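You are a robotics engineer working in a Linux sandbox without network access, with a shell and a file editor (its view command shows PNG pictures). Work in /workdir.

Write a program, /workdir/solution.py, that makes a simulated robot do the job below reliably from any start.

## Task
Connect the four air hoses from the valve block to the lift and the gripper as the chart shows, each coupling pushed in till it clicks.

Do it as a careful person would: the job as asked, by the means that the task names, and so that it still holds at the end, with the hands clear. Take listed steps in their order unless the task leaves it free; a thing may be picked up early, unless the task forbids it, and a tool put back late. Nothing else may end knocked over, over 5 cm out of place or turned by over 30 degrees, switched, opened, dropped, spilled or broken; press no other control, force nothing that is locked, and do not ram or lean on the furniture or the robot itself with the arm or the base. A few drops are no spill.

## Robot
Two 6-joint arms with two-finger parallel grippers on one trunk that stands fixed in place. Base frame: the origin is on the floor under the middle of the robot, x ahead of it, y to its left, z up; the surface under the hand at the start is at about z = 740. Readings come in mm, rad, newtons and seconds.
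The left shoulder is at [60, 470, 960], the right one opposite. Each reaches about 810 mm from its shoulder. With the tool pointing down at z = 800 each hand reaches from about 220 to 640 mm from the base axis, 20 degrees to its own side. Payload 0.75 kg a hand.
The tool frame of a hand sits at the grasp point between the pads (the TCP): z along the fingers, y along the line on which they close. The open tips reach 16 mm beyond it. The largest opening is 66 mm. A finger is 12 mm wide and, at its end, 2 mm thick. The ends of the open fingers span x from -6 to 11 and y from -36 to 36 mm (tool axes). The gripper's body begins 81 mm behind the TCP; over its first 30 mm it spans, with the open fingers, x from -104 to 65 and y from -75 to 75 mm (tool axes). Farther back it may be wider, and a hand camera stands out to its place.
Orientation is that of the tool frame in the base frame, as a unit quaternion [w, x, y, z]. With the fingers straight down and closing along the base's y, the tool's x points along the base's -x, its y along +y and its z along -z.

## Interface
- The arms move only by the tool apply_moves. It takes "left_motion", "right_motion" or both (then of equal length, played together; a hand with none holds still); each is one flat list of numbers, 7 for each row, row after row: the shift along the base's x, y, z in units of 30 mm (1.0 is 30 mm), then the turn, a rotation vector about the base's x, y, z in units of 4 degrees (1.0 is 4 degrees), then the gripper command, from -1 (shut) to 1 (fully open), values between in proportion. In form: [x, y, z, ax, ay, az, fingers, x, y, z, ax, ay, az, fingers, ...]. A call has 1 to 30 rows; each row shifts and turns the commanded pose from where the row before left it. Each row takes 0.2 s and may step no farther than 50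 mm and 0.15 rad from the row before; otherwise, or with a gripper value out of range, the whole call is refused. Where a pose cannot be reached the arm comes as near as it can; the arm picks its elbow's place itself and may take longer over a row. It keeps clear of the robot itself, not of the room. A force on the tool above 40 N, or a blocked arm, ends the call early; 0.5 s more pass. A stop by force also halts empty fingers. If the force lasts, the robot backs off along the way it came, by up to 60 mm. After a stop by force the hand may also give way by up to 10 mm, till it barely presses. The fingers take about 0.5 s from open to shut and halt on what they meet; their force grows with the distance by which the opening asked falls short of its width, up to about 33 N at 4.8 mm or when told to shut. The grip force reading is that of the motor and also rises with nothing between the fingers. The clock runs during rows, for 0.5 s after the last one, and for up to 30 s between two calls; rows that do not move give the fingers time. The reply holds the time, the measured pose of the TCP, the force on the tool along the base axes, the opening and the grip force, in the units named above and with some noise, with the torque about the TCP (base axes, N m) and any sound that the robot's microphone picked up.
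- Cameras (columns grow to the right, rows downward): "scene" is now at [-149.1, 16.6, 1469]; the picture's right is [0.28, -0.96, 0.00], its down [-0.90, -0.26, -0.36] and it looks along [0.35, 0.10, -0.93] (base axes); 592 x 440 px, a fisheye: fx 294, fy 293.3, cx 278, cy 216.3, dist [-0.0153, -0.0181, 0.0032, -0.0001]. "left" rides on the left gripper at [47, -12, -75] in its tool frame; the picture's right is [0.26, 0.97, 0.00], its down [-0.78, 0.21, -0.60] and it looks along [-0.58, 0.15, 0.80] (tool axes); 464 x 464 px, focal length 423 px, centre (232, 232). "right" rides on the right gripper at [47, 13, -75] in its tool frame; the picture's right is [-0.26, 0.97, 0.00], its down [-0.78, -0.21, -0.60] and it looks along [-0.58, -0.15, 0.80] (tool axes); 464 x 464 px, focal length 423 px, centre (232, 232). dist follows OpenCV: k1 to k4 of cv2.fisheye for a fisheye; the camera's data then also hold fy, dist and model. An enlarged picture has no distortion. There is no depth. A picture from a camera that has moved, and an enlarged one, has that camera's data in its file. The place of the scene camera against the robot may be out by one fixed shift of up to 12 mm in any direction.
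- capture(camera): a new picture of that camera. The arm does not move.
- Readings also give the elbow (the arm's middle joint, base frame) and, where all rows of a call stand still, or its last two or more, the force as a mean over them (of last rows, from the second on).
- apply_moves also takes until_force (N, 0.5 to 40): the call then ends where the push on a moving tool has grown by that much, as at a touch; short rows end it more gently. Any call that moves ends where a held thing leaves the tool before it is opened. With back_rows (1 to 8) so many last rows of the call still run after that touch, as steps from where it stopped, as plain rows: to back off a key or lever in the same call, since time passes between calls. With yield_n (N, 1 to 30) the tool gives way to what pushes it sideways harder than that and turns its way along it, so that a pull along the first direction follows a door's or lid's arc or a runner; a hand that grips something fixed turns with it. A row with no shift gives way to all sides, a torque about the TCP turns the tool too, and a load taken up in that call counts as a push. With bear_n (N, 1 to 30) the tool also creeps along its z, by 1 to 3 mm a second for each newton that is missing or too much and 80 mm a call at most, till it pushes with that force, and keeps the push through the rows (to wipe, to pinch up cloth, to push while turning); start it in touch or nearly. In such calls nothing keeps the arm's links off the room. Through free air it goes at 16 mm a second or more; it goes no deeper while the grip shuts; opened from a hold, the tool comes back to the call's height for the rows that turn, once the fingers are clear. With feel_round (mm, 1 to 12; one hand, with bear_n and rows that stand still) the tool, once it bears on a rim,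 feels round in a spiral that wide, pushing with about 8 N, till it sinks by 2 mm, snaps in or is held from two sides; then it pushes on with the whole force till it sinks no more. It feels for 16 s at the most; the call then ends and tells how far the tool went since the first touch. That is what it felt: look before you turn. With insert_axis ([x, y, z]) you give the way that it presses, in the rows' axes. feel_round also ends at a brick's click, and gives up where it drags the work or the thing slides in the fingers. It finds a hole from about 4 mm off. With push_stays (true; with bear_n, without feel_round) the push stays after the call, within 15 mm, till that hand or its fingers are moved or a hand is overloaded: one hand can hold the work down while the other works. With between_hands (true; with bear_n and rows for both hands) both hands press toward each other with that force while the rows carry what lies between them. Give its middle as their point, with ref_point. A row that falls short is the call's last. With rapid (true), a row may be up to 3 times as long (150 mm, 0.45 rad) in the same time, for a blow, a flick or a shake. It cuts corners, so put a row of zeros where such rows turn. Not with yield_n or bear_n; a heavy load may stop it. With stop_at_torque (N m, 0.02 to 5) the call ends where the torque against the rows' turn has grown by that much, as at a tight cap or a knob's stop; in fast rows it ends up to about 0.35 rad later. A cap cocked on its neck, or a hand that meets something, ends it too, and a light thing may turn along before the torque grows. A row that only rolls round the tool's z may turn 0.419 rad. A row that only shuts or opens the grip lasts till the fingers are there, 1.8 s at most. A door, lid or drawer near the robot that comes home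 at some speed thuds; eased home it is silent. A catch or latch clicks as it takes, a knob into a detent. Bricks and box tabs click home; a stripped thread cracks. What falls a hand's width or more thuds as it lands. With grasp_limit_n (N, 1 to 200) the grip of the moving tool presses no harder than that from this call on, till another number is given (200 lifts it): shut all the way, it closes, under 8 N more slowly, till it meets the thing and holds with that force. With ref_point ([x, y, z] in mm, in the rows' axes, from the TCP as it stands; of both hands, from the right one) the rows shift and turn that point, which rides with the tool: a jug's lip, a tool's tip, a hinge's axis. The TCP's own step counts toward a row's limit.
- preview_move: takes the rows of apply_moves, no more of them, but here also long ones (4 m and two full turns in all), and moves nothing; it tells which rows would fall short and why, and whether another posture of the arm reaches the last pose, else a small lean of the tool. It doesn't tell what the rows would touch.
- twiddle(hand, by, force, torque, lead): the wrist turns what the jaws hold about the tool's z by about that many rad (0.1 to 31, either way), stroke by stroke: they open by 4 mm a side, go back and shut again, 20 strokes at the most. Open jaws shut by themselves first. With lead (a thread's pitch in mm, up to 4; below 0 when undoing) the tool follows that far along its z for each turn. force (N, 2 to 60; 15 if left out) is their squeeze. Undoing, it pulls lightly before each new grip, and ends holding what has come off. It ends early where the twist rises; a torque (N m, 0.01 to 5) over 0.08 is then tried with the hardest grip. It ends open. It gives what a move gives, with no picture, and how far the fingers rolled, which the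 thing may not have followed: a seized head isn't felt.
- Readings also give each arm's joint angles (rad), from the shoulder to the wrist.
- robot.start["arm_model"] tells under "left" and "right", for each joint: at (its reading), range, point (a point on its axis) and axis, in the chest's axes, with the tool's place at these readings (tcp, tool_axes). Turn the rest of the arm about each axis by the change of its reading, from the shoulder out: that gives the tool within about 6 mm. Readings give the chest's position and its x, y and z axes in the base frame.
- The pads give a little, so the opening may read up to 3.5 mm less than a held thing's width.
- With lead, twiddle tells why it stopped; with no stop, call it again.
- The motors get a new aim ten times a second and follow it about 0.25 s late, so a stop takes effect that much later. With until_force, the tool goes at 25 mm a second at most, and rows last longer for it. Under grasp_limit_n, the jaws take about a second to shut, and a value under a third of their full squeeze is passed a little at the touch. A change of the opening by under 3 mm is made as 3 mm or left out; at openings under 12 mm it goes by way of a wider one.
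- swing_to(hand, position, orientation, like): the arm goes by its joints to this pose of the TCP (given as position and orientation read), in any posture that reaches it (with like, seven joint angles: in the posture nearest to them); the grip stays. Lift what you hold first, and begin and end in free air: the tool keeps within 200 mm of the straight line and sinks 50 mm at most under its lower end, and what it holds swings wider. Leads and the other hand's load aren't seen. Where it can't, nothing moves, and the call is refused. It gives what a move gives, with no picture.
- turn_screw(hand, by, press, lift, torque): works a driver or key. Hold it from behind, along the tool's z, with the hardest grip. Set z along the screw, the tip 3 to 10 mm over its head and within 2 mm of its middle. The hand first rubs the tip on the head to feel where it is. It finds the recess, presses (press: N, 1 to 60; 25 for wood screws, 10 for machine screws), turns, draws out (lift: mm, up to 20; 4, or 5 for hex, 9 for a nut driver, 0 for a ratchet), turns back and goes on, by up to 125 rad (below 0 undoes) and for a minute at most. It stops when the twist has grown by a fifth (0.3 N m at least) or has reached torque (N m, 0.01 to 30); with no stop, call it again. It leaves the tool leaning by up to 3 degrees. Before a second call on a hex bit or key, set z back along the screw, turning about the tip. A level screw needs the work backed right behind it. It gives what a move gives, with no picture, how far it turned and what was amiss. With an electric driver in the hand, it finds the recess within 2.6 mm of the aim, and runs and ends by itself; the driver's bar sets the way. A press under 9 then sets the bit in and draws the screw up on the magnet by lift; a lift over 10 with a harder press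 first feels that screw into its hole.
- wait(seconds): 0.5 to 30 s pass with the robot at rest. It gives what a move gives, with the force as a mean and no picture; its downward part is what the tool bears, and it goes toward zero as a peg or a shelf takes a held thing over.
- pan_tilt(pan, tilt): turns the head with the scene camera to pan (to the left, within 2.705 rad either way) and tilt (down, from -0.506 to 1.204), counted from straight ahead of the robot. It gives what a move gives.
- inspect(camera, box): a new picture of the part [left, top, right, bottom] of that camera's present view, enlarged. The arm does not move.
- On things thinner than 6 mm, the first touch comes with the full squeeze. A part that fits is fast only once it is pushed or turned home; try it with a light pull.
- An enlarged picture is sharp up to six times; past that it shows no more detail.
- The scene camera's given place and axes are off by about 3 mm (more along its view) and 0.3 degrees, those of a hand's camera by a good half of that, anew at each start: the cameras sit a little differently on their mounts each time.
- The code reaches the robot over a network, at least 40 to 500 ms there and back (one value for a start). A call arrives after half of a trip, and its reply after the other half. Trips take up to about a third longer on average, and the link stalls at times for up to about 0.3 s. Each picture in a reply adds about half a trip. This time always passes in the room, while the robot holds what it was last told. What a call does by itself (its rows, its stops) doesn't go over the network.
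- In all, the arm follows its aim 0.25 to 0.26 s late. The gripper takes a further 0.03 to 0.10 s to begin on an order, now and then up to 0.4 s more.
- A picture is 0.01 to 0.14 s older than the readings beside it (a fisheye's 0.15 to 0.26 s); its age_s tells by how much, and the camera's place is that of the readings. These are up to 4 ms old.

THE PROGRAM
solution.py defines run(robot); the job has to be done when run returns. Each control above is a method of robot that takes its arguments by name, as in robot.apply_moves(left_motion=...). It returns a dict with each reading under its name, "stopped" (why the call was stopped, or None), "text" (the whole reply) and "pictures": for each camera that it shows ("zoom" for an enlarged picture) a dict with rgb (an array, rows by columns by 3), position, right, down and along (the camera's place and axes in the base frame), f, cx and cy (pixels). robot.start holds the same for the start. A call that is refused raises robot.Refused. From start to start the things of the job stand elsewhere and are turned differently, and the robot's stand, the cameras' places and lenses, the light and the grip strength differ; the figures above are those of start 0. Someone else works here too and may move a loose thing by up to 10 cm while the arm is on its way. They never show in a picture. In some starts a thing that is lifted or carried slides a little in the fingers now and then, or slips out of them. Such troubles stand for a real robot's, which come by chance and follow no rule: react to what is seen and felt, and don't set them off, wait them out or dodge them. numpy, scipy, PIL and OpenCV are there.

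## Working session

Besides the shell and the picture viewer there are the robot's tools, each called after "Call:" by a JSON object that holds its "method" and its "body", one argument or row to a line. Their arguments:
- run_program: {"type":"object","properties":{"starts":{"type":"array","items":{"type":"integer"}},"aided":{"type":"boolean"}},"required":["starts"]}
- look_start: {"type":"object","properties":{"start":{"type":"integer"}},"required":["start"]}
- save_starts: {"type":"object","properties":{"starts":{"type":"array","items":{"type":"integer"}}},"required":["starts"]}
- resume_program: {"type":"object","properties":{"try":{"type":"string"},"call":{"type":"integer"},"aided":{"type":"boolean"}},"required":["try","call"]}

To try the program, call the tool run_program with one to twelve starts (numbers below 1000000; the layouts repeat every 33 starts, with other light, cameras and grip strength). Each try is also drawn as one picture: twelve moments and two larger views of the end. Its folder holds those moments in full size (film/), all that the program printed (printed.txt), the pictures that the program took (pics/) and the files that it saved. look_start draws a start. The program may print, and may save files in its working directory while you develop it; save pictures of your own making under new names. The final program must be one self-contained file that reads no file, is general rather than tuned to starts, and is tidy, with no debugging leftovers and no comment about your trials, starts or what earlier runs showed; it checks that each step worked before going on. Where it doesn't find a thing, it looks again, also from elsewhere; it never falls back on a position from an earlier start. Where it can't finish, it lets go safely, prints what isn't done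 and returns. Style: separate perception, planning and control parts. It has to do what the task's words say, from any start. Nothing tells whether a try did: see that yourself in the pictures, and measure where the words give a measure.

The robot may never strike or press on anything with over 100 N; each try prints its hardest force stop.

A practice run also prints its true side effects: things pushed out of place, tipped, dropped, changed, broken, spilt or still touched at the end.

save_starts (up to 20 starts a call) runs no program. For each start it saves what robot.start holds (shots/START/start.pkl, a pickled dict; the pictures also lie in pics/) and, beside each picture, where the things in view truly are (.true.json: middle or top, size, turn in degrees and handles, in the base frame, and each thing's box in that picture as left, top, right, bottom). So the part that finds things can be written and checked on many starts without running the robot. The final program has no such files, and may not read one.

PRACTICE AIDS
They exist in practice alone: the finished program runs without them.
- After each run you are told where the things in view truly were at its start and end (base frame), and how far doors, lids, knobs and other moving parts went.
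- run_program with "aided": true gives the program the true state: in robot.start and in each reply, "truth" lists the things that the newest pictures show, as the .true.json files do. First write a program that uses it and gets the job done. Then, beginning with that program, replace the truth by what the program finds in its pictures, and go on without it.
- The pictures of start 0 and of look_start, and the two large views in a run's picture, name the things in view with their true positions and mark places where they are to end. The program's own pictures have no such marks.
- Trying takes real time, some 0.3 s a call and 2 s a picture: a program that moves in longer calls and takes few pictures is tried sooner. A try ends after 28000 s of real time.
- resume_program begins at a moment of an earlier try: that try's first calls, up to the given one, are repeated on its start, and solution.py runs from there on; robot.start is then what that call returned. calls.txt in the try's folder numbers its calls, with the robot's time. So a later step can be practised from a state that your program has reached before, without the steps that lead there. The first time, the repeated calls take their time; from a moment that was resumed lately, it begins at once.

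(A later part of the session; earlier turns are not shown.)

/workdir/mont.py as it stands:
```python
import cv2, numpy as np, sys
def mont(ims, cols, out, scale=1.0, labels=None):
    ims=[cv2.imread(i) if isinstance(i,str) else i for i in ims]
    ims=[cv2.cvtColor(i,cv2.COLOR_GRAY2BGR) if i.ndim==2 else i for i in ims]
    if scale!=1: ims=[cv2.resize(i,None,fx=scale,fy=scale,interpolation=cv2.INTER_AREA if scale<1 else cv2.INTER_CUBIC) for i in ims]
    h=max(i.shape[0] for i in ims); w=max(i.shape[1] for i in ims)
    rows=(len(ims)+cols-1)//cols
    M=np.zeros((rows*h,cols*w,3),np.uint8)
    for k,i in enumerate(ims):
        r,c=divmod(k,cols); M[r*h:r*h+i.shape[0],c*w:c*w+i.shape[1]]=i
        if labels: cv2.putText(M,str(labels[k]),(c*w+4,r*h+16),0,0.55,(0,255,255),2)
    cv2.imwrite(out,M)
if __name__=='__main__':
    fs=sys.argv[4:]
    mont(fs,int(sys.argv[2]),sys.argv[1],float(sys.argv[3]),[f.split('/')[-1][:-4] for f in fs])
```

```bash
cd /workdir && ls runs/038_start301/pics | grep png | tr '\n' ' '; echo; awk '{printf "%s:%s:%s ", $1,$2,substr($4,1,2)}' runs/038_start301/calls.txt | cut -c1-7000; cat dev/resume.py; cat tmp/r3.py; cat dev/trace.py | head -80
```

```text
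000_left.png 000_right.png 000_scene.png 007_scene.png 008_zoom.png 009_zoom.png 010_zoom.png 011_zoom.png 012_zoom.png 015_left.png 017_left.png 020_left.png 022_left.png 025_left.png 029_right.png 032_right.png 034_right.png 037_right.png 041_right.png 045_zoom.png 046_zoom.png 048_zoom.png 049_zoom.png 052_left.png 054_left.png 058_zoom.png 070_zoom.png 072_zoom.png 075_zoom.png 077_zoom.png 080_zoom.png 082_right.png 085_right.png 089_zoom.png 096_zoom.png 097_zoom.png 102_zoom.png 103_zoom.png 116_zoom.png 121_zoom.png 126_zoom.png 127_zoom.png 139_zoom.png 145_zoom.png 146_zoom.png 147_zoom.png 148_zoom.png 150_right.png 152_right.png 156_zoom.png 166_zoom.png 168_zoom.png 170_zoom.png 172_zoom.png 174_zoom.png 177_left.png 179_left.png 182_zoom.png 189_zoom.png 190_zoom.png 194_zoom.png 195_zoom.png 206_zoom.png 211_zoom.png 215_zoom.png 216_zoom.png 228_zoom.png 241_zoom.png 253_zoom.png 254_zoom.png 268_zoom.png 280_zoom.png 292_zoom.png 293_zoom.png 305_zoom.png 311_zoom.png 312_zoom.png 313_zoom.png 314_zoom.png 316_right.png 318_right.png 321_zoom.png 331_zoom.png 333_zoom.png 335_zoom.png 338_left.png 340_left.png 343_zoom.png 349_zoom.png 350_zoom.png 355_zoom.png 356_zoom.png 369_zoom.png 374_zoom.png 378_zoom.png 379_zoom.png 391_zoom.png 396_zoom.png 397_zoom.png 398_zoom.png 399_zoom.png 401_left.png 403_left.png 406_zoom.png 417_zoom.png 419_zoom.png 421_zoom.png 424_right.png 426_right.png 429_zoom.png 435_zoom.png 436_zoom.png 441_zoom.png 442_zoom.png 444_zoom.png 445_zoom.png 459_zoom.png 464_zoom.png 469_zoom.png 470_zoom.png 480_zoom.png 484_zoom.png 485_zoom.png 486_zoom.png 
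1:0.9:sw 2:1.8:sw 3:7.4:ap 4:8.9:pa 5:10.1:wa 6:10.3:ca 7:10.7:in 8:11.1:in 9:11.4:in 10:11.8:in 11:12.4:in 12:17.5:ap 13:17.7:ca 14:21.4:ap 15:21.6:ca 16:26.5:ap 17:26.8:ca 18:30.5:ap 19:30.7:ca 20:36.6:ap 21:36.9:ca 22:40.4:ap 23:45.5:ap 24:45.8:ca 25:51.2:ap 26:51.5:ca 27:55.3:ap 28:55.5:ca 29:61.0:ap 30:61.2:ca 31:65.6:ap 32:69.5:ap 33:69.8:ca 34:74.6:ap 35:78.9:ap 36:79.2:in 37:79.7:in 38:80.0:in 39:80.4:in 40:85.8:ap 41:86.0:ca 42:89.6:ap 43:89.8:ca 44:94.3:ap 45:98.5:ap 46:98.7:in 47:101.3:ap 48:103.8:ap 49:105.4:ap 50:109.9:ap 51:115.6:ap 52:120.1:ap 53:126.8:wa 54:127.1:in 55:130.5:wa 56:130.7:in 57:134.5:wa 58:134.7:in 59:138.8:wa 60:139.1:in 61:142.5:wa 62:142.8:in 63:148.7:ap 64:148.9:ca 65:154.1:ap 66:154.3:ca 67:160.8:ap 68:162.7:ap 69:162.9:in 70:165.5:ap 71:168.0:ap 72:169.6:ap 73:171.3:ap 74:176.1:ap 75:176.3:in 76:177.0:in 77:182.5:ap 78:186.0:ap 79:188.3:ap 80:188.6:in 81:189.3:in 82:191.9:ap 83:194.2:ap 84:195.9:ap 85:197.5:ap 86:199.0:ap 87:200.5:ap 88:202.1:ap 89:203.6:ap 90:205.2:ap 91:206.7:ap 92:206.9:in 93:208.8:ap 94:220.5:ap 95:226.9:ap 96:227.1:in 97:233.1:ap 98:237.0:ap 99:239.4:ap 100:239.6:in 101:240.4:in 102:242.9:ap 103:244.7:ap 104:246.2:ap 105:247.8:ap 106:249.3:ap 107:250.8:ap 108:252.4:ap 109:253.9:ap 110:255.4:ap 111:257.0:ap 112:257.2:in 113:259.9:ap 114:271.4:ap 115:275.4:ap 116:275.6:in 117:276.1:in 118:276.4:in 119:276.8:in 120:282.9:ap 121:283.1:ca 122:286.6:ap 123:286.9:ca 124:292.2:ap 125:296.3:ap 126:296.5:in 127:299.1:ap 128:301.6:ap 129:303.2:ap 130:307.7:ap 131:313.9:ap 132:317.5:ap 133:324.2:wa 134:324.4:in 135:327.9:wa 136:328.1:in 137:331.9:wa 138:332.1:in 139:336.2:wa 140:336.4:in 141:339.9:wa 142:340.1:in 143:345.9:ap 144:346.1:ca 145:351.3:ap 146:351.5:ca 147:354.7:ap 148:356.6:ap 149:356.8:in 150:359.4:ap 151:361.9:ap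 152:363.5:ap 153:365.2:ap 154:369.8:ap 155:370.0:in 156:370.8:in 157:376.8:ap 158:380.3:ap 159:382.7:ap 160:382.9:in 161:383.7:in 162:386.3:ap 163:388.0:ap 164:389.6:ap 165:391.1:ap 166:392.6:ap 167:394.2:ap 168:395.7:ap 169:397.3:ap 170:398.9:ap 171:399.1:in 172:401.0:ap 173:412.1:ap 174:415.6:ap 175:415.8:in 176:420.6:ap 177:424.1:ap 178:426.4:ap 179:426.7:in 180:427.4:in 181:430.0:ap 182:432.4:ap 183:434.1:ap 184:435.6:ap 185:437.2:ap 186:438.7:ap 187:440.2:ap 188:441.8:ap 189:443.3:ap 190:444.9:ap 191:445.1:in 192:447.2:ap 193:448.7:ap 194:450.3:ap 195:451.8:ap 196:453.4:ap 197:454.9:ap 198:456.4:ap 199:458.0:ap 200:459.5:ap 201:461.0:ap 202:462.6:ap 203:462.8:in 204:464.9:ap 205:466.4:ap 206:467.9:ap 207:469.5:ap 208:472.4:ap 209:477.4:ap 210:482.3:ap 211:487.3:ap 212:489.6:ap 213:491.9:ap 214:492.2:in 215:492.9:in 216:495.5:ap 217:497.8:ap 218:500.1:ap 219:501.9:ap 220:503.6:ap 221:505.2:ap 222:506.7:ap 223:508.2:ap 224:509.8:ap 225:511.3:ap 226:512.8:ap 227:514.4:ap 228:514.6:in 229:516.7:ap 230:518.3:ap 231:519.8:ap 232:521.4:ap 233:522.9:ap 234:524.4:ap 235:526.0:ap 236:527.5:ap 237:529.0:ap 238:530.6:ap 239:532.1:ap 240:532.4:in 241:534.2:ap 242:535.8:ap 243:537.3:ap 244:538.9:ap 245:541.8:ap 246:547.0:ap 247:552.1:ap 248:557.2:ap 249:559.6:ap 250:561.9:ap 251:562.1:in 252:562.9:in 253:565.4:ap 254:567.2:ap 255:568.7:ap 256:570.2:ap 257:571.8:ap 258:573.3:ap 259:574.9:ap 260:576.4:ap 261:577.9:ap 262:579.5:ap 263:579.7:in 264:581.6:ap 265:594.1:ap 266:598.5:ap 267:602.9:ap 268:603.1:in 269:603.6:in 270:603.9:in 271:604.3:in 272:610.2:ap 273:610.5:ca 274:614.0:ap 275:614.2:ca 276:619.4:ap 277:623.5:ap 278:623.7:in 279:626.3:ap 280:628.6:ap 281:631.2:ap 282:632.9:ap 283:637.5:ap 284:643.4:ap 285:648.6:ap 286:655.4:wa 287:655.6:in 288:659.0:wa 289:659.2:in 290:663.0:wa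 291:663.2:in 292:669.0:ap 293:669.3:ca 294:674.4:ap 295:674.6:ca 296:681.2:ap 297:683.1:ap 298:683.3:in 299:685.9:ap 300:688.5:ap 301:690.0:ap 302:691.7:ap 303:696.5:ap 304:696.7:in 305:697.5:in 306:703.1:ap 307:706.6:ap 308:708.9:ap 309:709.2:in 310:709.9:in 311:712.5:ap 312:714.8:ap 313:717.2:ap 314:718.9:ap 315:720.4:ap 316:722.0:ap 317:723.5:ap 318:725.1:ap 319:726.6:ap 320:728.1:ap 321:729.7:ap 322:731.2:ap 323:731.4:in 324:733.3:ap 325:744.8:ap 326:750.0:ap 327:750.2:in 328:755.5:ap 329:759.3:ap 330:761.6:ap 331:761.9:in 332:762.8:in 333:765.4:ap 334:767.7:ap 335:770.0:ap 336:771.8:ap 337:773.3:ap 338:774.9:ap 339:776.4:ap 340:777.9:ap 341:779.5:ap 342:781.0:ap 343:782.6:ap 344:782.8:in 345:784.7:ap 346:796.5:ap 347:801.5:ap 348:801.7:in 349:802.1:in 350:802.5:in 351:802.9:in 352:809.3:ap 353:809.5:ca 354:813.3:ap 355:813.5:ca 356:819.2:ap 357:823.4:ap 358:823.6:in 359:826.2:ap 360:828.5:ap 361:831.1:ap 362:832.2:ap 363:833.8:ap 364:838.3:ap 365:844.7:ap 366:850.9:ap 367:857.6:wa 368:857.9:in 369:861.3:wa 370:861.6:in 371:865.3:wa 372:865.5:in 373:871.6:ap 374:871.8:ca 375:876.9:ap 376:877.2:ca 377:881.0:ap 378:883.0:ap 379:883.2:in 380:885.8:ap 381:888.3:ap 382:889.9:ap 383:891.6:ap 384:896.8:ap 385:897.0:in 386:897.9:in 387:903.6:ap 388:907.2:ap 389:909.5:ap 390:911.9:ap 391:912.1:in 392:913.0:in 393:915.6:ap 394:915.8:in 395:916.6:in 396:919.2:ap 397:921.5:ap 398:923.3:ap 399:924.8:ap 400:926.3:ap 401:927.9:ap 402:929.4:ap 403:931.0:ap 404:932.5:ap 405:934.0:ap 406:935.5:ap 407:937.1:ap 408:937.3:in 409:939.0:ap 410:950.8:ap 411:954.8:ap 412:958.7:ap 413:959.0:in 414:965.0:ap 415:968.5:ap 416:970.8:ap 417:971.0:in 418:971.9:in 419:974.5:ap 420:976.3:ap 421:977.8:ap 422:979.4:ap 423:980.9:ap 424:982.4:ap 425:984.0:ap 426:985.5:ap 427:987.1:ap 428:987.3:in 429:989.2:ap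 430:1000.7:ap 431:1005.0:ap 432:1005.3:in 433:1005.6:in 434:1006.0:in 

def _job(robot,run,st,colour,plugged,call):
    WIRING=dict(yellow=[('valve',0),('lift',1)],green=[('valve',1),('lift',0)],blue=[('valve',2),('gripper',1)],red=[('valve',3),('gripper',0)])
    now=robot.start; robot.start=pickle.load(open(f'/workdir/shots/{st}/start.pkl','rb')); job=Job(robot); robot.start=now
    d=f'/workdir/runs/{run:03d}_start{st}'; kinds,x=pickle.load(open(d+'/cal.pkl','rb')); log=pickle.load(open(d+'/log.pkl','rb'))
    job.calibration.blocks={k:Block(k,[0,0,0],0) for k in kinds}; job.calibration.unpack(x)
    job.wiring=WIRING; job.colour=colour; job.plugged=set(p for c in plugged for p in (WIRING[c] if isinstance(c,str) else [c]))
    job.driver.call('wait',seconds=0.5); job.eyes.whole['scene']=job.eyes.picture('scene')
    e=[e for e in log if e['kind']=='pic' and e['n']<=call][-1]
    import glob
    files=sorted(glob.glob(d+'/pics/*.png'),key=lambda f:int(f.split('/')[-1].split('_')[0])); pics=[e for e in log if e['kind']=='pic']
    for i,p in enumerate(pics):
        if p['tag']=='pick_up':
            v=View('scene',dict(p['pic'],rgb=np.ascontiguousarray(cv2.imread(files[i-len(pics)])[...,::-1]))); v.position,v.axes=p['pose']; job.chart=find_chart(v,job.calibration.bench)[0]; break
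    for h,a in job.arms.items():
        a.anchor(); g=float(a.read('finger_gap')); a.opening=0 if g<15 else round(g)
        if h in e['held'] and g<15: a.held=Coupling(*e['held'][h]); a.firm=True
    cmd={}
    for e in log:
        if e['n']>call: break
        if e['kind']=='swing_to': cmd[e['kw']['hand']]=(np.array(e['kw']['position']),Rotation.from_quat(np.roll(e['kw']['orientation'],-1)).as_matrix())
        if e['kind']=='apply_moves':
            for h in HANDS:
                for r in np.reshape(e['kw'].get(h+'_motion',[]),(-1,7)): cmd[h]=(cmd[h][0]+30*r[:3],turn(r[3:6]*4*DEG)@cmd[h][1])
    for h,a in job.arms.items(): a.commanded_pose=cmd[h]; a.command=a.kinematics.solve(*cmd[h],-9)
    job.update_room(); return job
def _run(robot):
    job=_job(robot,32,245,'blue',['red'],157)
    for a in job.arms.values(): a.adrift=False
    robot.limit=robot.start['time_s']+330
    STROKES.append(STROKES.pop(0))
    try:
        job.plug('left',('valve',2),-0.68)
        print(job.seen_from_elsewhere('blue',job.socket(('valve',2))+[0,0,0]) if False else '')
        job.advance()
        print([job.seen_from_elsewhere(c,job.socket(p)) for c,p in (('blue',('valve',2)),('red',('valve',1)))])
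    except Setback as e: print(e)

# ---- development only
import sys, pickle, time, traceback
_LIMITS=dict(limit=2300,wall=3900); _MAXSET=9
_run=run; _G={}
def _fmt(v):
    if isinstance(v,Coupling): return f"C{v.middle.round(1)}{v.axis.round(2)}"+(f"L{v.lead:.0f}" if v.lead else "")
    if isinstance(v,Grasp): return f"G({v.hand[0]} in{v.inward.round(2)} t{v.tilt/DEG:.0f} f{v.flip} o{v.opening} d{v.depth} c{v.cost:.1f} {_fmt(v.coupling)})"
    if isinstance(v,View): return f"V{getattr(v,'idx','')}"
    if isinstance(v,np.ndarray): return str(v.round(1)) if v.size<=3 else ''
    if isinstance(v,float): return f"{v:.2f}"
    if isinstance(v,list) and len(v)>4: return ''
    if isinstance(v,(list,tuple)): return '('+' '.join(map(_fmt,v))+')'
    if isinstance(v,dict): return '' if len(v)>4 else '{'+' '.join(f"{_fmt(k)}:{_fmt(x)}" for k,x in v.items())+'}'
    if isinstance(v,(str,int,bool,type(None),np.bool_)): return str(v)
    return ''
def _say(*a):
    r=_G['robot']; print(f"{r.n:4d} {r.last['time_s']:6.1f} p{r.npic}",*a,file=_G['f'],flush=True)
def _trace(cls,name,before=True,after=False,extra=None):
    g=globals(); f=getattr(cls,name) if cls else g[name]
    def w(*a,**k):
        if before: _say(name,*map(_fmt,a)); _G['robot'].tag=name
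        r=f(*a,**k)
        if after: _say('  ',name,'' if before else ' '.join(map(_fmt,a)),'->',_fmt(r),extra(r,*a) if extra else '')
        return r
    setattr(cls,name,w) if cls else g.__setitem__(name,w)
def _truth(job,p):
    T=[t for t in (_G['robot'].last.get('truth') or []) if t['name']==f'{job.colour} coupling' and norm(np.array(t['centre'])-p)<60]
    return ' '.join(f"T{t['centre']} {t['tilt']}" for t in T[:1])
def _bear(r,d,hand,over,axes,force):
    a=d.arms[hand]; j=_G['job']; F=a.read('mean force' if hand+'_mean force' in a.reply else 'contact_force')
    return f"d{(r-_G['mouth']).round(1)} rot{(turn_vector(a.pose()[1]@axes.T)/DEG).round(1)} F{F.round(0)} gap{a.read('finger_gap')} clk{d.clicks} "+_truth(j,r)
def _settle(r,d,hand,q,heading,point,tol):
    a=d.arms[hand]; P,Q=a.pose(); p,R=a.kinematics.pose(q)
    return f"miss{(P+Q@point-p-R@point).round(1)} trim{(a.trim*1000).round(1)} way{a.way}"
for n in 'pick_up hand_over follow_hose search_bench take take_other_end lay_down plug recover connect let_go calibrate inspect_plugs press_again spread_hands'.split(): _trace(Job,n)
_trace(Job,'look_for',False,True)
_trace(Job,'check_hold',False,True,lambda r,j,h:f"tilt{np.arctan2(j.arms[h].held.axis[2],j.arms[h].held.axis[0])/DEG:.1f} along{(FINGERTIP-j.arms[h].held.middle)@j.arms[h].held.axis:.1f} tip{j.arms[h].held.tip.round(1)}")
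_trace(Job,'wait_for_rest',False,True); _trace(None,'trace_hose',False,True,lambda r,*a:''.join('.x'[int(k)] for k in np.isfinite(r[::2,0]))+str(r[-1].round()))
_trace(Driver,'grip',False,True,lambda r,d,h,o:f"miss{(d.arms[h].pose()[0]-d.arms[h].kinematics.pose(d.arms[h].goal())[0]).round(1)}")
_trace(None,'find_socket',False,True,lambda r,v,e:str((r[0]-e).round(1)))
_trace(None,'protrusion',False,True); _trace(Planner,'sweep',False,True,lambda r,*a:len(r)); _trace(Planner,'giving_way',True,True,lambda r,p,h,*a:str(p.kinematics[h].pose(r[0])[0].round())+str(p.kinematics[h].pose(r[-1])[0].round())+str(p.kinematics[h].pose(r[-1])[1][:,2].round(2))); _trace(Planner,'rolled'); _trace(Insertion,'withdraw'); _trace(Job,'seen_from_elsewhere',False,True)
_b=Driver.bear
def _bb(d,hand,over,axes,force):
    r=_b(d,hand,over,axes,force); _say('    bear',force,_bear(r,d,hand,over,axes,force)); return r
Driver.bear=_bb
_s=Driver.settle
def _ss(*a):
    n=_G['robot'].n; r=_s(*a); _say('    settle',_G['robot'].n-n,_settle(r,*a)); return r
Driver.settle=_ss
_trace(Driver,'creep',False,True,lambda r,d,h,q,n:f"miss{(d.arms[h].pose()[0]-d.arms[h].kinematics.pose(q)[0]).round(1)}")
_p=Insertion.feel_for_bore
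def _pp(j,mouth):
    _G['mouth']=mouth; _say('  feel_begin'); r=_p(j,mouth); _say('  feel_for_bore',r); return r
Insertion.feel_for_bore=_pp
_trace(Insertion,'push_home',False,True)
_v=Eyes.view
def _vv(e,c,p):
    v=_v(e,c,p); r=_G['robot']; v.idx=r.npic-1; j=_G['job']
    r.log[-1].update(pose=(v.position,v.axes),colour=j.colour,tool={h:a.pose() for h,a in j.arms.items()},held={h:(k.middle,k.axis,k.corner) for h,k in j.holds().items()})
    return v
Eyes.view=_vv
_i=Job.__init__
def _ii(j,robot): _G['job']=j; _i(j,robot)
Job.__init__=_ii
def _si(s,*a):
    Exception.__init__(s,*a); _say('SETBACK',*a); _G['sb']=_G.get('sb',0)+1
    if _G['sb']>_MAXSET: raise Enough()
Setback.__init__=_si
def run(robot):
    robot=_G['robot']=Rec(robot,**_LIMITS); _G['f']=open('trace.txt','w'); robot.say=_say
    try: _run(robot)
    except Enough: print('cut off by the development guard')
    except Exception: _say(traceback.format_exc()); print(traceback.format_exc()[-300:])
    finally:
        j=_G['job']; _say('END cpu',round(time.process_time()),'wall',round(time.time()-robot.t0),'plugged',len(j.plugged)); robot.save(); pickle.dump((list(j.calibration.blocks),j.calibration.pack()),open('cal.pkl','wb'))
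```

```bash
cd /workdir && python3 - <<'E'
import cv2,sys
from mont import mont
d='runs/038_start301/pics/'
ims=[];names=[]
for f in ['369_zoom','459_zoom','480_zoom']:
    ims.append(cv2.resize(cv2.imread(d+f+'.png'),(460,460),interpolation=cv2.INTER_AREA)); names.append(f)
mont(ims,3,'tmp/e1.png',1,names)
im=cv2.imread(d+'485_zoom.png'); print(im.shape)
h=im.shape[0]
c=im[int(.40*h):int(.66*h),int(.1*h):int(.9*h)]
c=cv2.resize(c,(1380,int(1380*c.shape[0]/c.shape[1])),interpolation=cv2.INTER_CUBIC)
import numpy as np
cv2.imwrite('tmp/e1.png',np.vstack([cv2.imread('tmp/e1.png'),c]))
E
```

```text
(592, 592, 3)
```

View /workdir/tmp/e1.png

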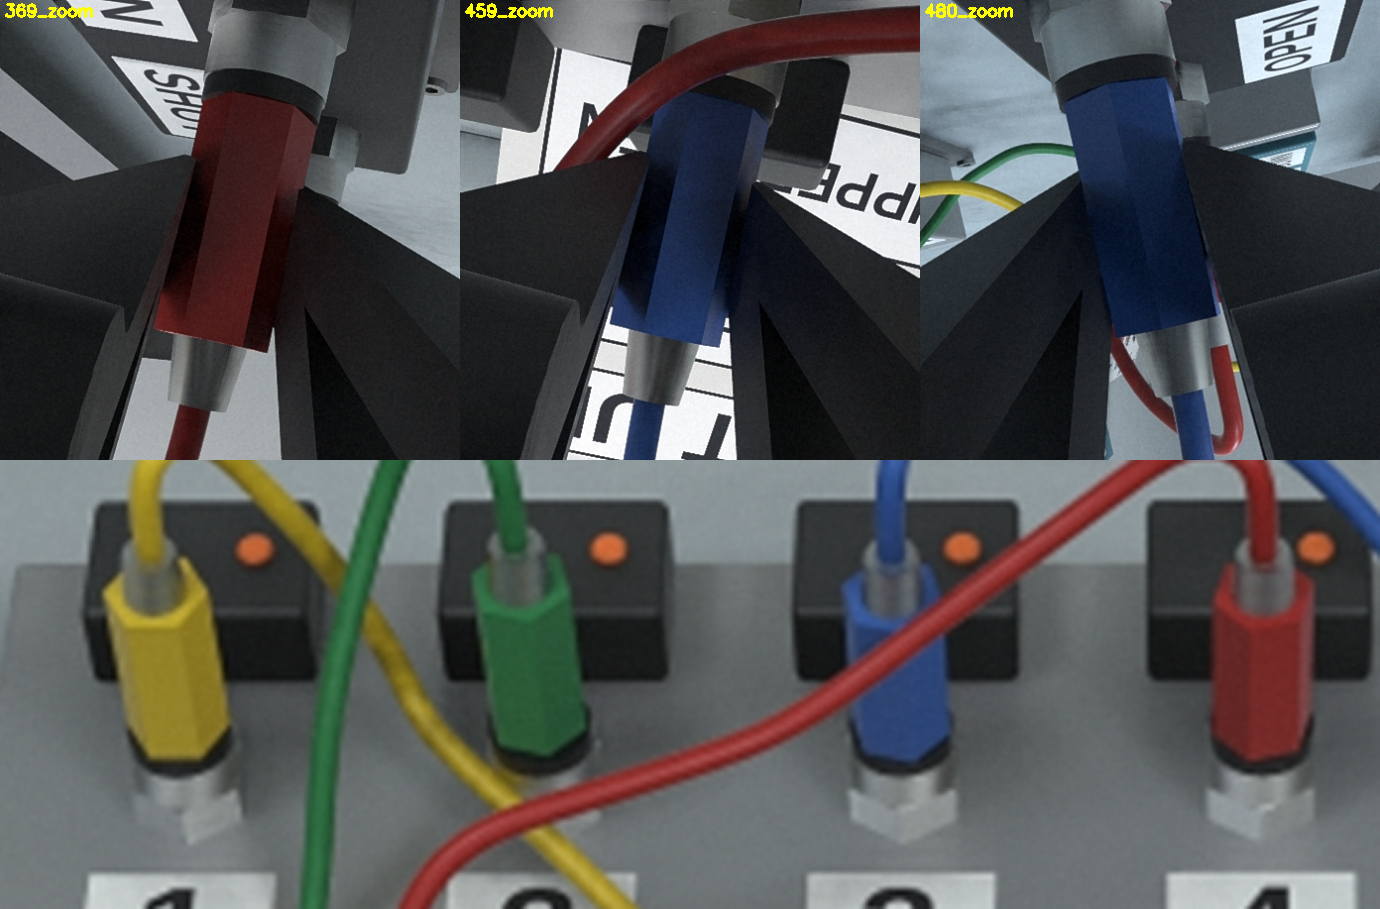

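```bash
cd /workdir && python3 - <<'E'
import cv2,sys
from mont import mont
d='runs/038_start301/pics/'
ims=[];names=[]
for f in [215,216,228,241,253,254,268,280,292,293,305,311]:
    ims.append(cv2.resize(cv2.imread(d+f'{f}_zoom.png'),(360,360),interpolation=cv2.INTER_AREA)); names.append(str(f))
mont(ims,4,'tmp/e1.png',1,names)
E
grep -n "def protrusion" -A40 src/d_hoses.py
```

```text
322:def protrusion(view, colour, mouth):
323-    """How far the coupling in a socket stands proud of it; None if none is seen there."""
324-    def prior(coupling):
325-        return np.r_[(coupling.along(HEX_HALF) - mouth)[:2] / 0.3, coupling.axis[:2] / 0.02]
326-
327-    def fit(height, roll, reaches):
328-        guess = Coupling(mouth + (HEX_HALF + height) * UP, -UP, direction(roll * DEG))
329-        return fit_coupling([view], colour, guess, prior, reaches)
330-
331-    starts = [(0, (1, 0.8))] + [(height, (4, 2.5, 1.5, 0.8)) for height in (0, 4, 8)]
332-    fits = [fit(height, roll, reaches) for height, reaches in starts for roll in (0, 30)]
333-    best = max(fits, key=lambda coupling: agreement(view, colour, coupling))
334-    return best.middle[2] - mouth[2] - HEX_HALF if support(view, colour, best) > 0.3 else None
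335-
336-
337-def find_socket(view, expected):
338-    """The middle of a socket's mouth, from the place and size of its bright ring; and how clearly it shows (0 to 1)."""
339-    image = np.log(view.whiteness() + 8)
340-    image[[0, -1]] = image[:, [0, -1]] = np.nan
341-    angles = np.linspace(0, 2 * np.pi, 32, endpoint=False)
342-    circle = np.c_[np.cos(angles), np.sin(angles), np.zeros(32)]
343-    ray = unit(expected - view.position)
344-    sideways = unit(np.cross(ray, UP))
345-    frame = np.array([sideways, np.cross(ray, sideways), ray])
346-    best = expected
347-    for across, count, along in ((5.0, 51, [0]), (0.4, 9, np.arange(-5, 5.1, 1)), (0.1, 5, np.arange(-1, 1.1, 0.25))):
348-        spread = np.linspace(-across, across, count)
349-        middles = best + np.array(list(itertools.product(spread, spread, along))) @ frame
350-        inner, ring, outer = (sample(image, view.project(middles[:, None] + radius * circle))
351-                              for radius in (RING_RADIUS - 0.7, RING_RADIUS, RING_RADIUS + 0.7))
352-        contrasts = np.nan_to_num(np.tanh(2 * (ring - [inner, outer])))
353-        score = np.mean(contrasts.mean(axis=0) + contrasts.min(axis=0), axis=1)
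354-        best = middles[score.argmax()]
355-    return best, max(score.max(), 0) / 2
356-
357-
358-# ======================================================================================
359-# Perception: the chart
360-# ======================================================================================
361-
362-def find_chart(view, bench):
```

View /workdir/tmp/e1.png

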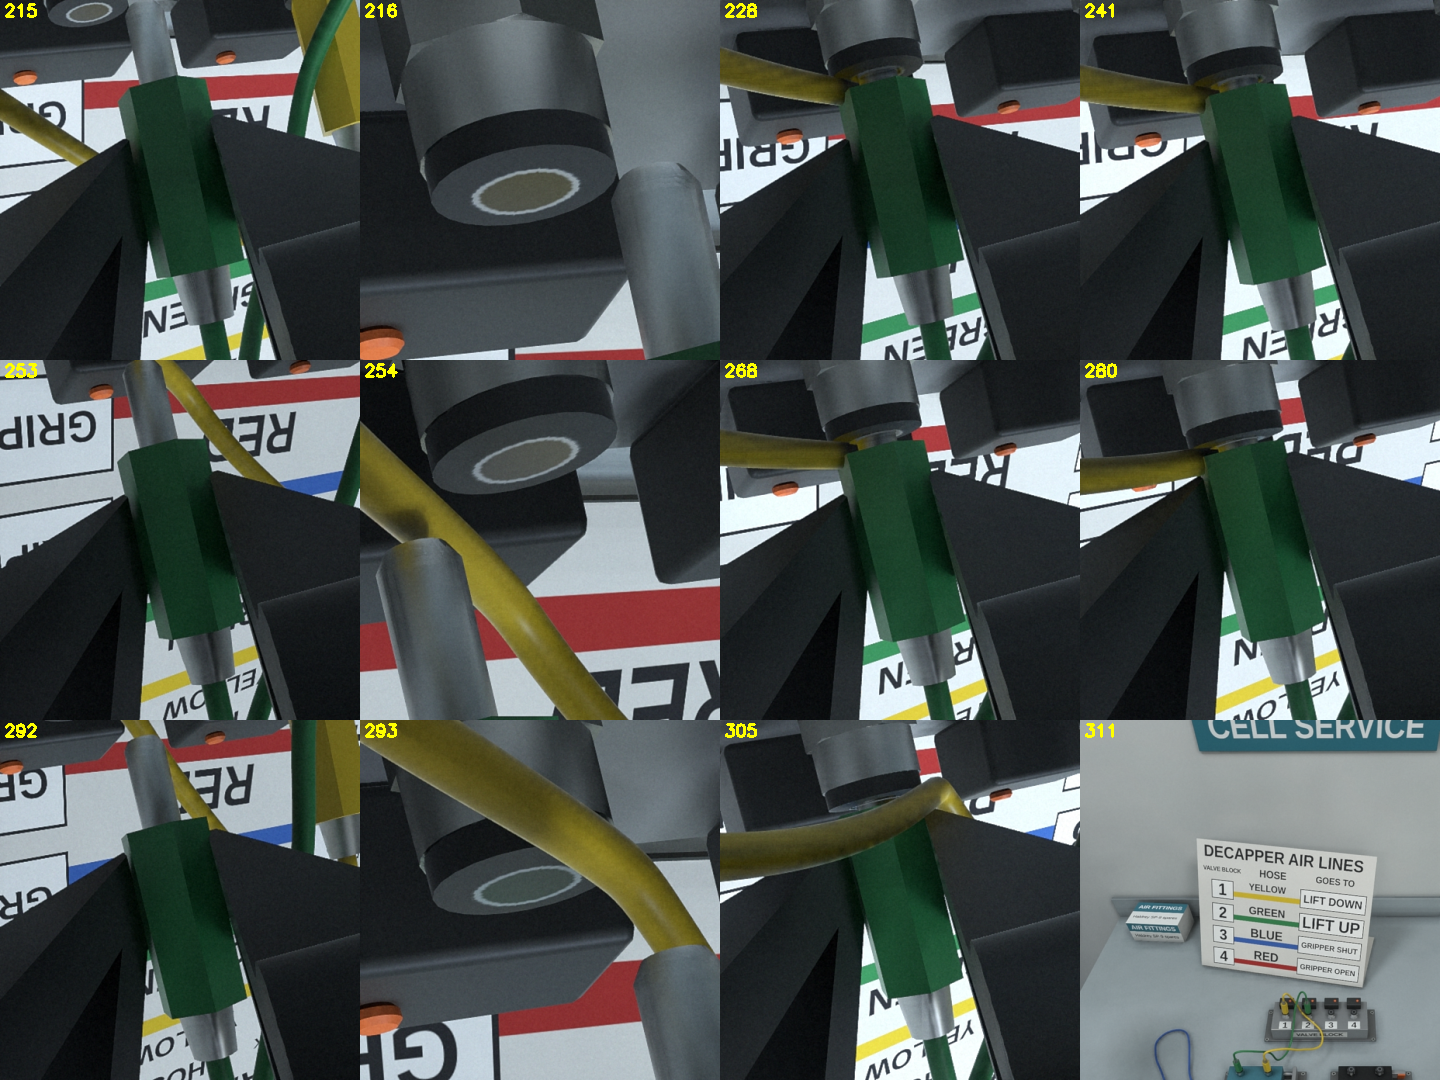

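```bash
cd /workdir && cat dev/depths.py; for d in runs/037_*; do echo -n "$d hand: "; awk '/inspect_plugs/{printf " || "} /protrusion/{c=$0; n=split($0,a," "); for(i=1;i<=n;i++) if (a[i]~/^(red|green|blue|yellow)$/) col=substr(a[i],1,1); printf "%s%s ", col,$NF}' $d/trace.txt; echo; done; sed -n 1,140p src/d_hoses.py
```

```text
import re,sys,glob,numpy as np
arr=lambda s:np.array(s.split(),float)
for f in sorted(sum((glob.glob(f'/workdir/runs/{a}*/trace.txt') for a in sys.argv[1:]),[])):
    out=f.split('/')[-2][9:]+':'; n=0
    for l in open(f):
        l=re.sub(" +"," ",l)
        if m:=re.search(r' plug (\w+) \((\w+) (\d)\)',l): out+=' |'
        if m:=re.search(r'find_socket.*\[(.*?)\]',l): out+=f" s{np.linalg.norm(arr(m[1])):.0f}"
        if 'feel_begin' in l: n=0
        if m:=re.search(r'bear (\S+) d\[(.*?)\]',l): n+=1
        if 'feel_for_bore' in l: out+=f" {n}{l.split()[-1][0]}"; n=0
        if 'push_home' in l: out+=f"{n}{l.split()[-1][0]}"
    print(out)
runs/037_start265 hand: y-0.56 y-0.97 g-0.24 g-1.30 r-0.66 r-0.36 b-0.48 b-0.55  || y-0.75 y-0.52 g-0.46 g-0.84 b-0.29 b-0.54 r-0.48 r-0.42 
runs/037_start266 hand: r-1.07 r-0.84 b-0.71 b-0.96 y-0.61 y-1.25 g-0.80 g-0.76  || y-0.48 y-0.44 g-0.52 g-0.53 b-0.66 b-0.59 r-0.62 r-0.52 
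runs/037_start275 hand: r-1.01 r-1.24 b-0.41 b-1.38 y-1.08 y-0.91 g-1.04 g-0.95  || y-0.41 y-0.16 g-0.35 g-0.48 b-0.46 b-0.21 r-0.59 r-0.49 
runs/037_start277 hand: r-0.61 r-0.83 b-0.38 b-1.00 y-0.56 y-0.63 g-0.22 g-0.92  || y-0.90 y-1.26 g-1.17 g-0.74 b-0.81 b-0.64 r-0.94 r-0.78 
runs/037_start278 hand: r-0.86 r-0.05 b-0.29 b-0.33 y-0.78 y-1.28 g-0.50 g-1.09  || y-0.69 y-0.61 g-0.68 g-0.68 b-0.83 b-0.84 r-0.71 r-0.84 
runs/037_start279 hand: r-1.30 r-0.52 b-0.91 b-0.92 y-1.50 y-0.85 g-0.59 g-0.84  || y-0.74 y-0.77 g-0.56 g-0.80 b-0.71 b-0.24 r-0.74 r-0.62 
runs/037_start280 hand: r-1.16 r-0.11 b-1.22 b-0.33 y0.15 y-1.06 g0.53 g-1.08  || y-0.60 y-1.14 g-0.93 g-0.74 b-0.40 b-0.98 r-0.88 r-0.46 
runs/037_start281 hand: r-0.26 r0.20 b-0.86 b-0.66 y0.14 y-0.52 g-0.68 g-0.36  || y-0.77 y-0.81 g-0.89 g-0.84 b-0.19 b-0.65 r-0.69 r-0.49 
runs/037_start282 hand: r-0.90 r-0.17 b0.02 b-1.28 y-0.32 y-0.34 g-0.57 g-0.82  || y-0.47 y-0.72 g-0.46 g-0.58 b-0.88 b-0.83 r-0.66 r-0.90 
runs/037_start287 hand: r-0.77 r-0.21 b-0.45 b-0.74 y-0.82 y-0.34 g-0.72 g-1.38  || y-0.50 y-0.21 g-0.52 g-0.25 b-0.45 b-0.58 r-0.24 r-0.45 
runs/037_start289 hand: y-0.66 y-1.09 g-0.72 g-0.80 r-1.10 r-0.65 b-0.59 b-0.76  || y-0.48 y-0.28 g-0.05 g-0.49 b-0.64 b-0.40 r-0.66 r-0.33 
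runs/037_start292 hand: r-0.30 r-1.39 b-0.20 b-0.73 y-0.87 y-0.61 g-0.95 g-0.23  || y-0.46 y-0.63 g-0.59 g-0.56 b-0.30 b-0.68 r-0.51 r-0.07 


# ======================================================================================
# Perception: colours and couplings
# ======================================================================================

TRACE_STEP = 5.0


def chroma(view):
    """White-balanced colour of each pixel as a complex number (its angle is the hue), and brightness."""
    if "chroma" not in view.cache:
        rgb = cv2.GaussianBlur(view.rgb.astype(np.float32), (0, 0), 0.6)
        top = rgb.max(axis=2)
        grey = rgb[(np.ptp(rgb, axis=2) < 0.27 * top) & (top > 70) & (top < 250)]
        if len(grey) > 2000:
            cast = np.median(grey / grey.mean(axis=1, keepdims=True), axis=0)
            rgb = rgb / cast.astype(np.float32)
        red, green, blue = np.moveaxis(rgb, 2, 0)
        view.cache["chroma"] = red - (green + blue) / 2 + 0.866j * (green - blue), rgb.max(axis=2)
    return view.cache["chroma"]


def strength(view, colour):
    """How much of a hose's colour each pixel has."""
    if colour not in view.cache:
        turned = chroma(view)[0] * np.exp(-1j * HUES[colour] * DEG)
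        width = HUE_WIDTHS[colour] * DEG
        view.cache[colour] = np.float32(np.abs(turned) * np.clip(3 - 2 * np.abs(np.angle(turned)) / width, 0, 1))
    return view.cache[colour]


def colour_mask(view, colour):
    if ("mask", colour) not in view.cache:
        amount = strength(view, colour)
        peak = cv2.dilate(amount, np.ones((5, 5), np.uint8))
        saturated = amount > PURITIES[colour] * chroma(view)[1] + 4
        view.cache["mask", colour] = np.uint8(saturated & (amount > 0.45 * peak))
    return view.cache["mask", colour]


def other_colours(view, colour):
    """How far each pixel lies inside a patch of another hose's colour, from 0 to 1."""
    if ("others", colour) not in view.cache:
        masks = [colour_mask(view, other) for other in HUES if other != colour]
        view.cache["others", colour] = cv2.blur(np.float32(np.max(masks, axis=0)), (5, 5))
    return view.cache["others", colour]


def outline(view, coupling, spacing=1.5):
    """Points, in the coupling's own frame, at which its colour ends in the picture; and the outward normals."""
    pixels = view.project(coupling.to_world(HEX_VERTICES))
    ring = cv2.convexHull(np.float32(pixels), returnPoints=False).ravel()
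    points, normals = [], []
    for i, j in zip(ring, np.roll(ring, -1)):
        side = pixels[j] - pixels[i]
        apart = spacing / 2 if i // 6 == j // 6 else spacing
        count = min(int(norm(side) / max(apart * view.scale(coupling.middle), 2)), 30)
        normal = unit([side[1], -side[0]])
        for t in (np.arange(count) + 0.5) / max(count, 1):
            points.append(HEX_VERTICES[i] * (1 - t) + HEX_VERTICES[j] * t)
            normals.append(normal * np.sign(normal @ (pixels[i] - pixels.mean(axis=0))))
    points, normals = np.reshape(points, (-1, 3)), np.reshape(normals, (-1, 2))
    eye = coupling.frame @ (view.position - coupling.middle)
    if abs(eye[0]) < HEX_HALF:
        return points, normals
    # An end face shows. The metal on it hides part of its far edge; there the colour ends at the metal's foot.
    end, radius = (HEX_HALF, NIPPLE_RADIUS) if eye[0] > 0 else (-HEX_HALF, FERRULE_RADIUS)
    toward = unit(eye * [0, 1, 1])
    sideways = np.cross([1, 0, 0], toward)
    shown = (np.abs(points[:, 0] - end) > 0.01) | (np.abs(points @ sideways) > radius + 0.3)
    angles = np.linspace(-0.9, 0.9, np.sum(~shown))[:, None]
    foot = [end, 0, 0] + radius * (np.cos(angles) * toward + np.sin(angles) * sideways)
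    outward = unit(view.project(coupling.along(end)) - pixels.mean(axis=0))
    return np.vstack([points[shown], foot]), np.vstack([normals[shown], np.tile(outward, (len(foot), 1))])


def find_outline(view, colour, coupling, reach):
    """Where the colour ends near each outline point, unless at another hose: (points, normals, pixels)."""
    points, normals = outline(view, coupling)
    pixels = view.project(coupling.to_world(points))
    span = max(reach * view.scale(coupling.middle), 1.5) + 2.5
    steps = np.arange(-span, span, 0.5)
    across = pixels[:, None] + steps[:, None] * normals[:, None]
    profile = sample(strength(view, colour), across)
    purity = np.minimum(profile / (sample(chroma(view)[1], across) + 10), 0.4)
    merit = (purity[:, :-8] - 1.5 * purity[:, 8:]) * (1 - 0.4 * np.abs(steps[4:-4]) / span)
    rows, best = np.arange(len(pixels)), merit.argmax(axis=1)
    drop = np.maximum(-np.gradient(profile, axis=1), 0) * (np.abs(np.arange(len(steps)) - best[:, None] - 4) <= 6)
    weight = np.maximum(drop - 0.3 * drop.max(axis=1, keepdims=True), 0) + 1e-9
    edges = pixels + (weight @ steps / weight.sum(axis=1))[:, None] * normals
    hidden = sample(other_colours(view, colour), edges + 6 * normals) > 0.7
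    good = (merit[rows, best] > 0.1) & view.inside(edges, 3) & ~hidden
    return points[good], normals[good], edges[good]


def fit_coupling(views, colour, coupling, prior=None, reaches=(4, 2.5, 1.5, 0.8)):
    """Fits the hex body to its outline in the views; `prior` gives further residuals of a pose."""
    prior = prior or near_to(coupling, 10.0, 0.5)
    for reach in reaches:
        found = [(view, *find_outline(view, colour, coupling, reach)) for view in views]

        def misses(candidate):
            return np.concatenate([np.sum((view.project(candidate.to_world(points)) - edges) * normals, axis=1)
                                   for view, points, normals, edges in found])

        soft = np.concatenate([np.full(len(edges), max(0.25 * reach * view.scale(coupling.middle), 0.5))
                               for view, _, _, edges in found])
        for _ in range(5):
            weights = 0.8 / np.sqrt(1 + (misses(coupling) / soft) ** 2)
            trials = [coupling] + [coupling.nudged(step) for step in np.eye(6) * 1e-3]
            r = np.array([np.r_[misses(trial) * weights, prior(trial)] for trial in trials])
            slope = (r[1:] - r[0]) / 1e-3
            damping = np.diag([0.01] * 3 + [10.0] * 3)
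            coupling = coupling.nudged(-np.linalg.solve(slope @ slope.T + damping, slope @ r[0]))
    return coupling


def near_to(expected, shift, tilt):
    """A prior for `fit_coupling`: within about `shift` mm and `tilt` rad of this pose."""
    return lambda c: np.r_[(c.middle - expected.middle) / shift, (c.axis - expected.axis) / tilt]


def support(view, colour, coupling, reach=0.8):
    """The share of the coupling's outline that the picture bears out."""
    return len(find_outline(view, colour, coupling, reach)[0]) / max(len(outline(view, coupling)[0]), 1)


def agreement(view, colour, coupling):
    """Like `support`, but each outline point counts only as far as it is right to a pixel."""
    points, normals, edges = find_outline(view, colour, coupling, 0.3)
    misses = np.sum((view.project(coupling.to_world(points)) - edges) * normals, axis=1)
    return np.sum(1 / (1 + misses ** 2)) / max(len(outline(view, coupling)[0]), 1)


def coverage(view, colour, points):
    pixels = view.project(points)
    return sample(np.float32(colour_mask(view, colour)), pixels) * view.inside(pixels)
```

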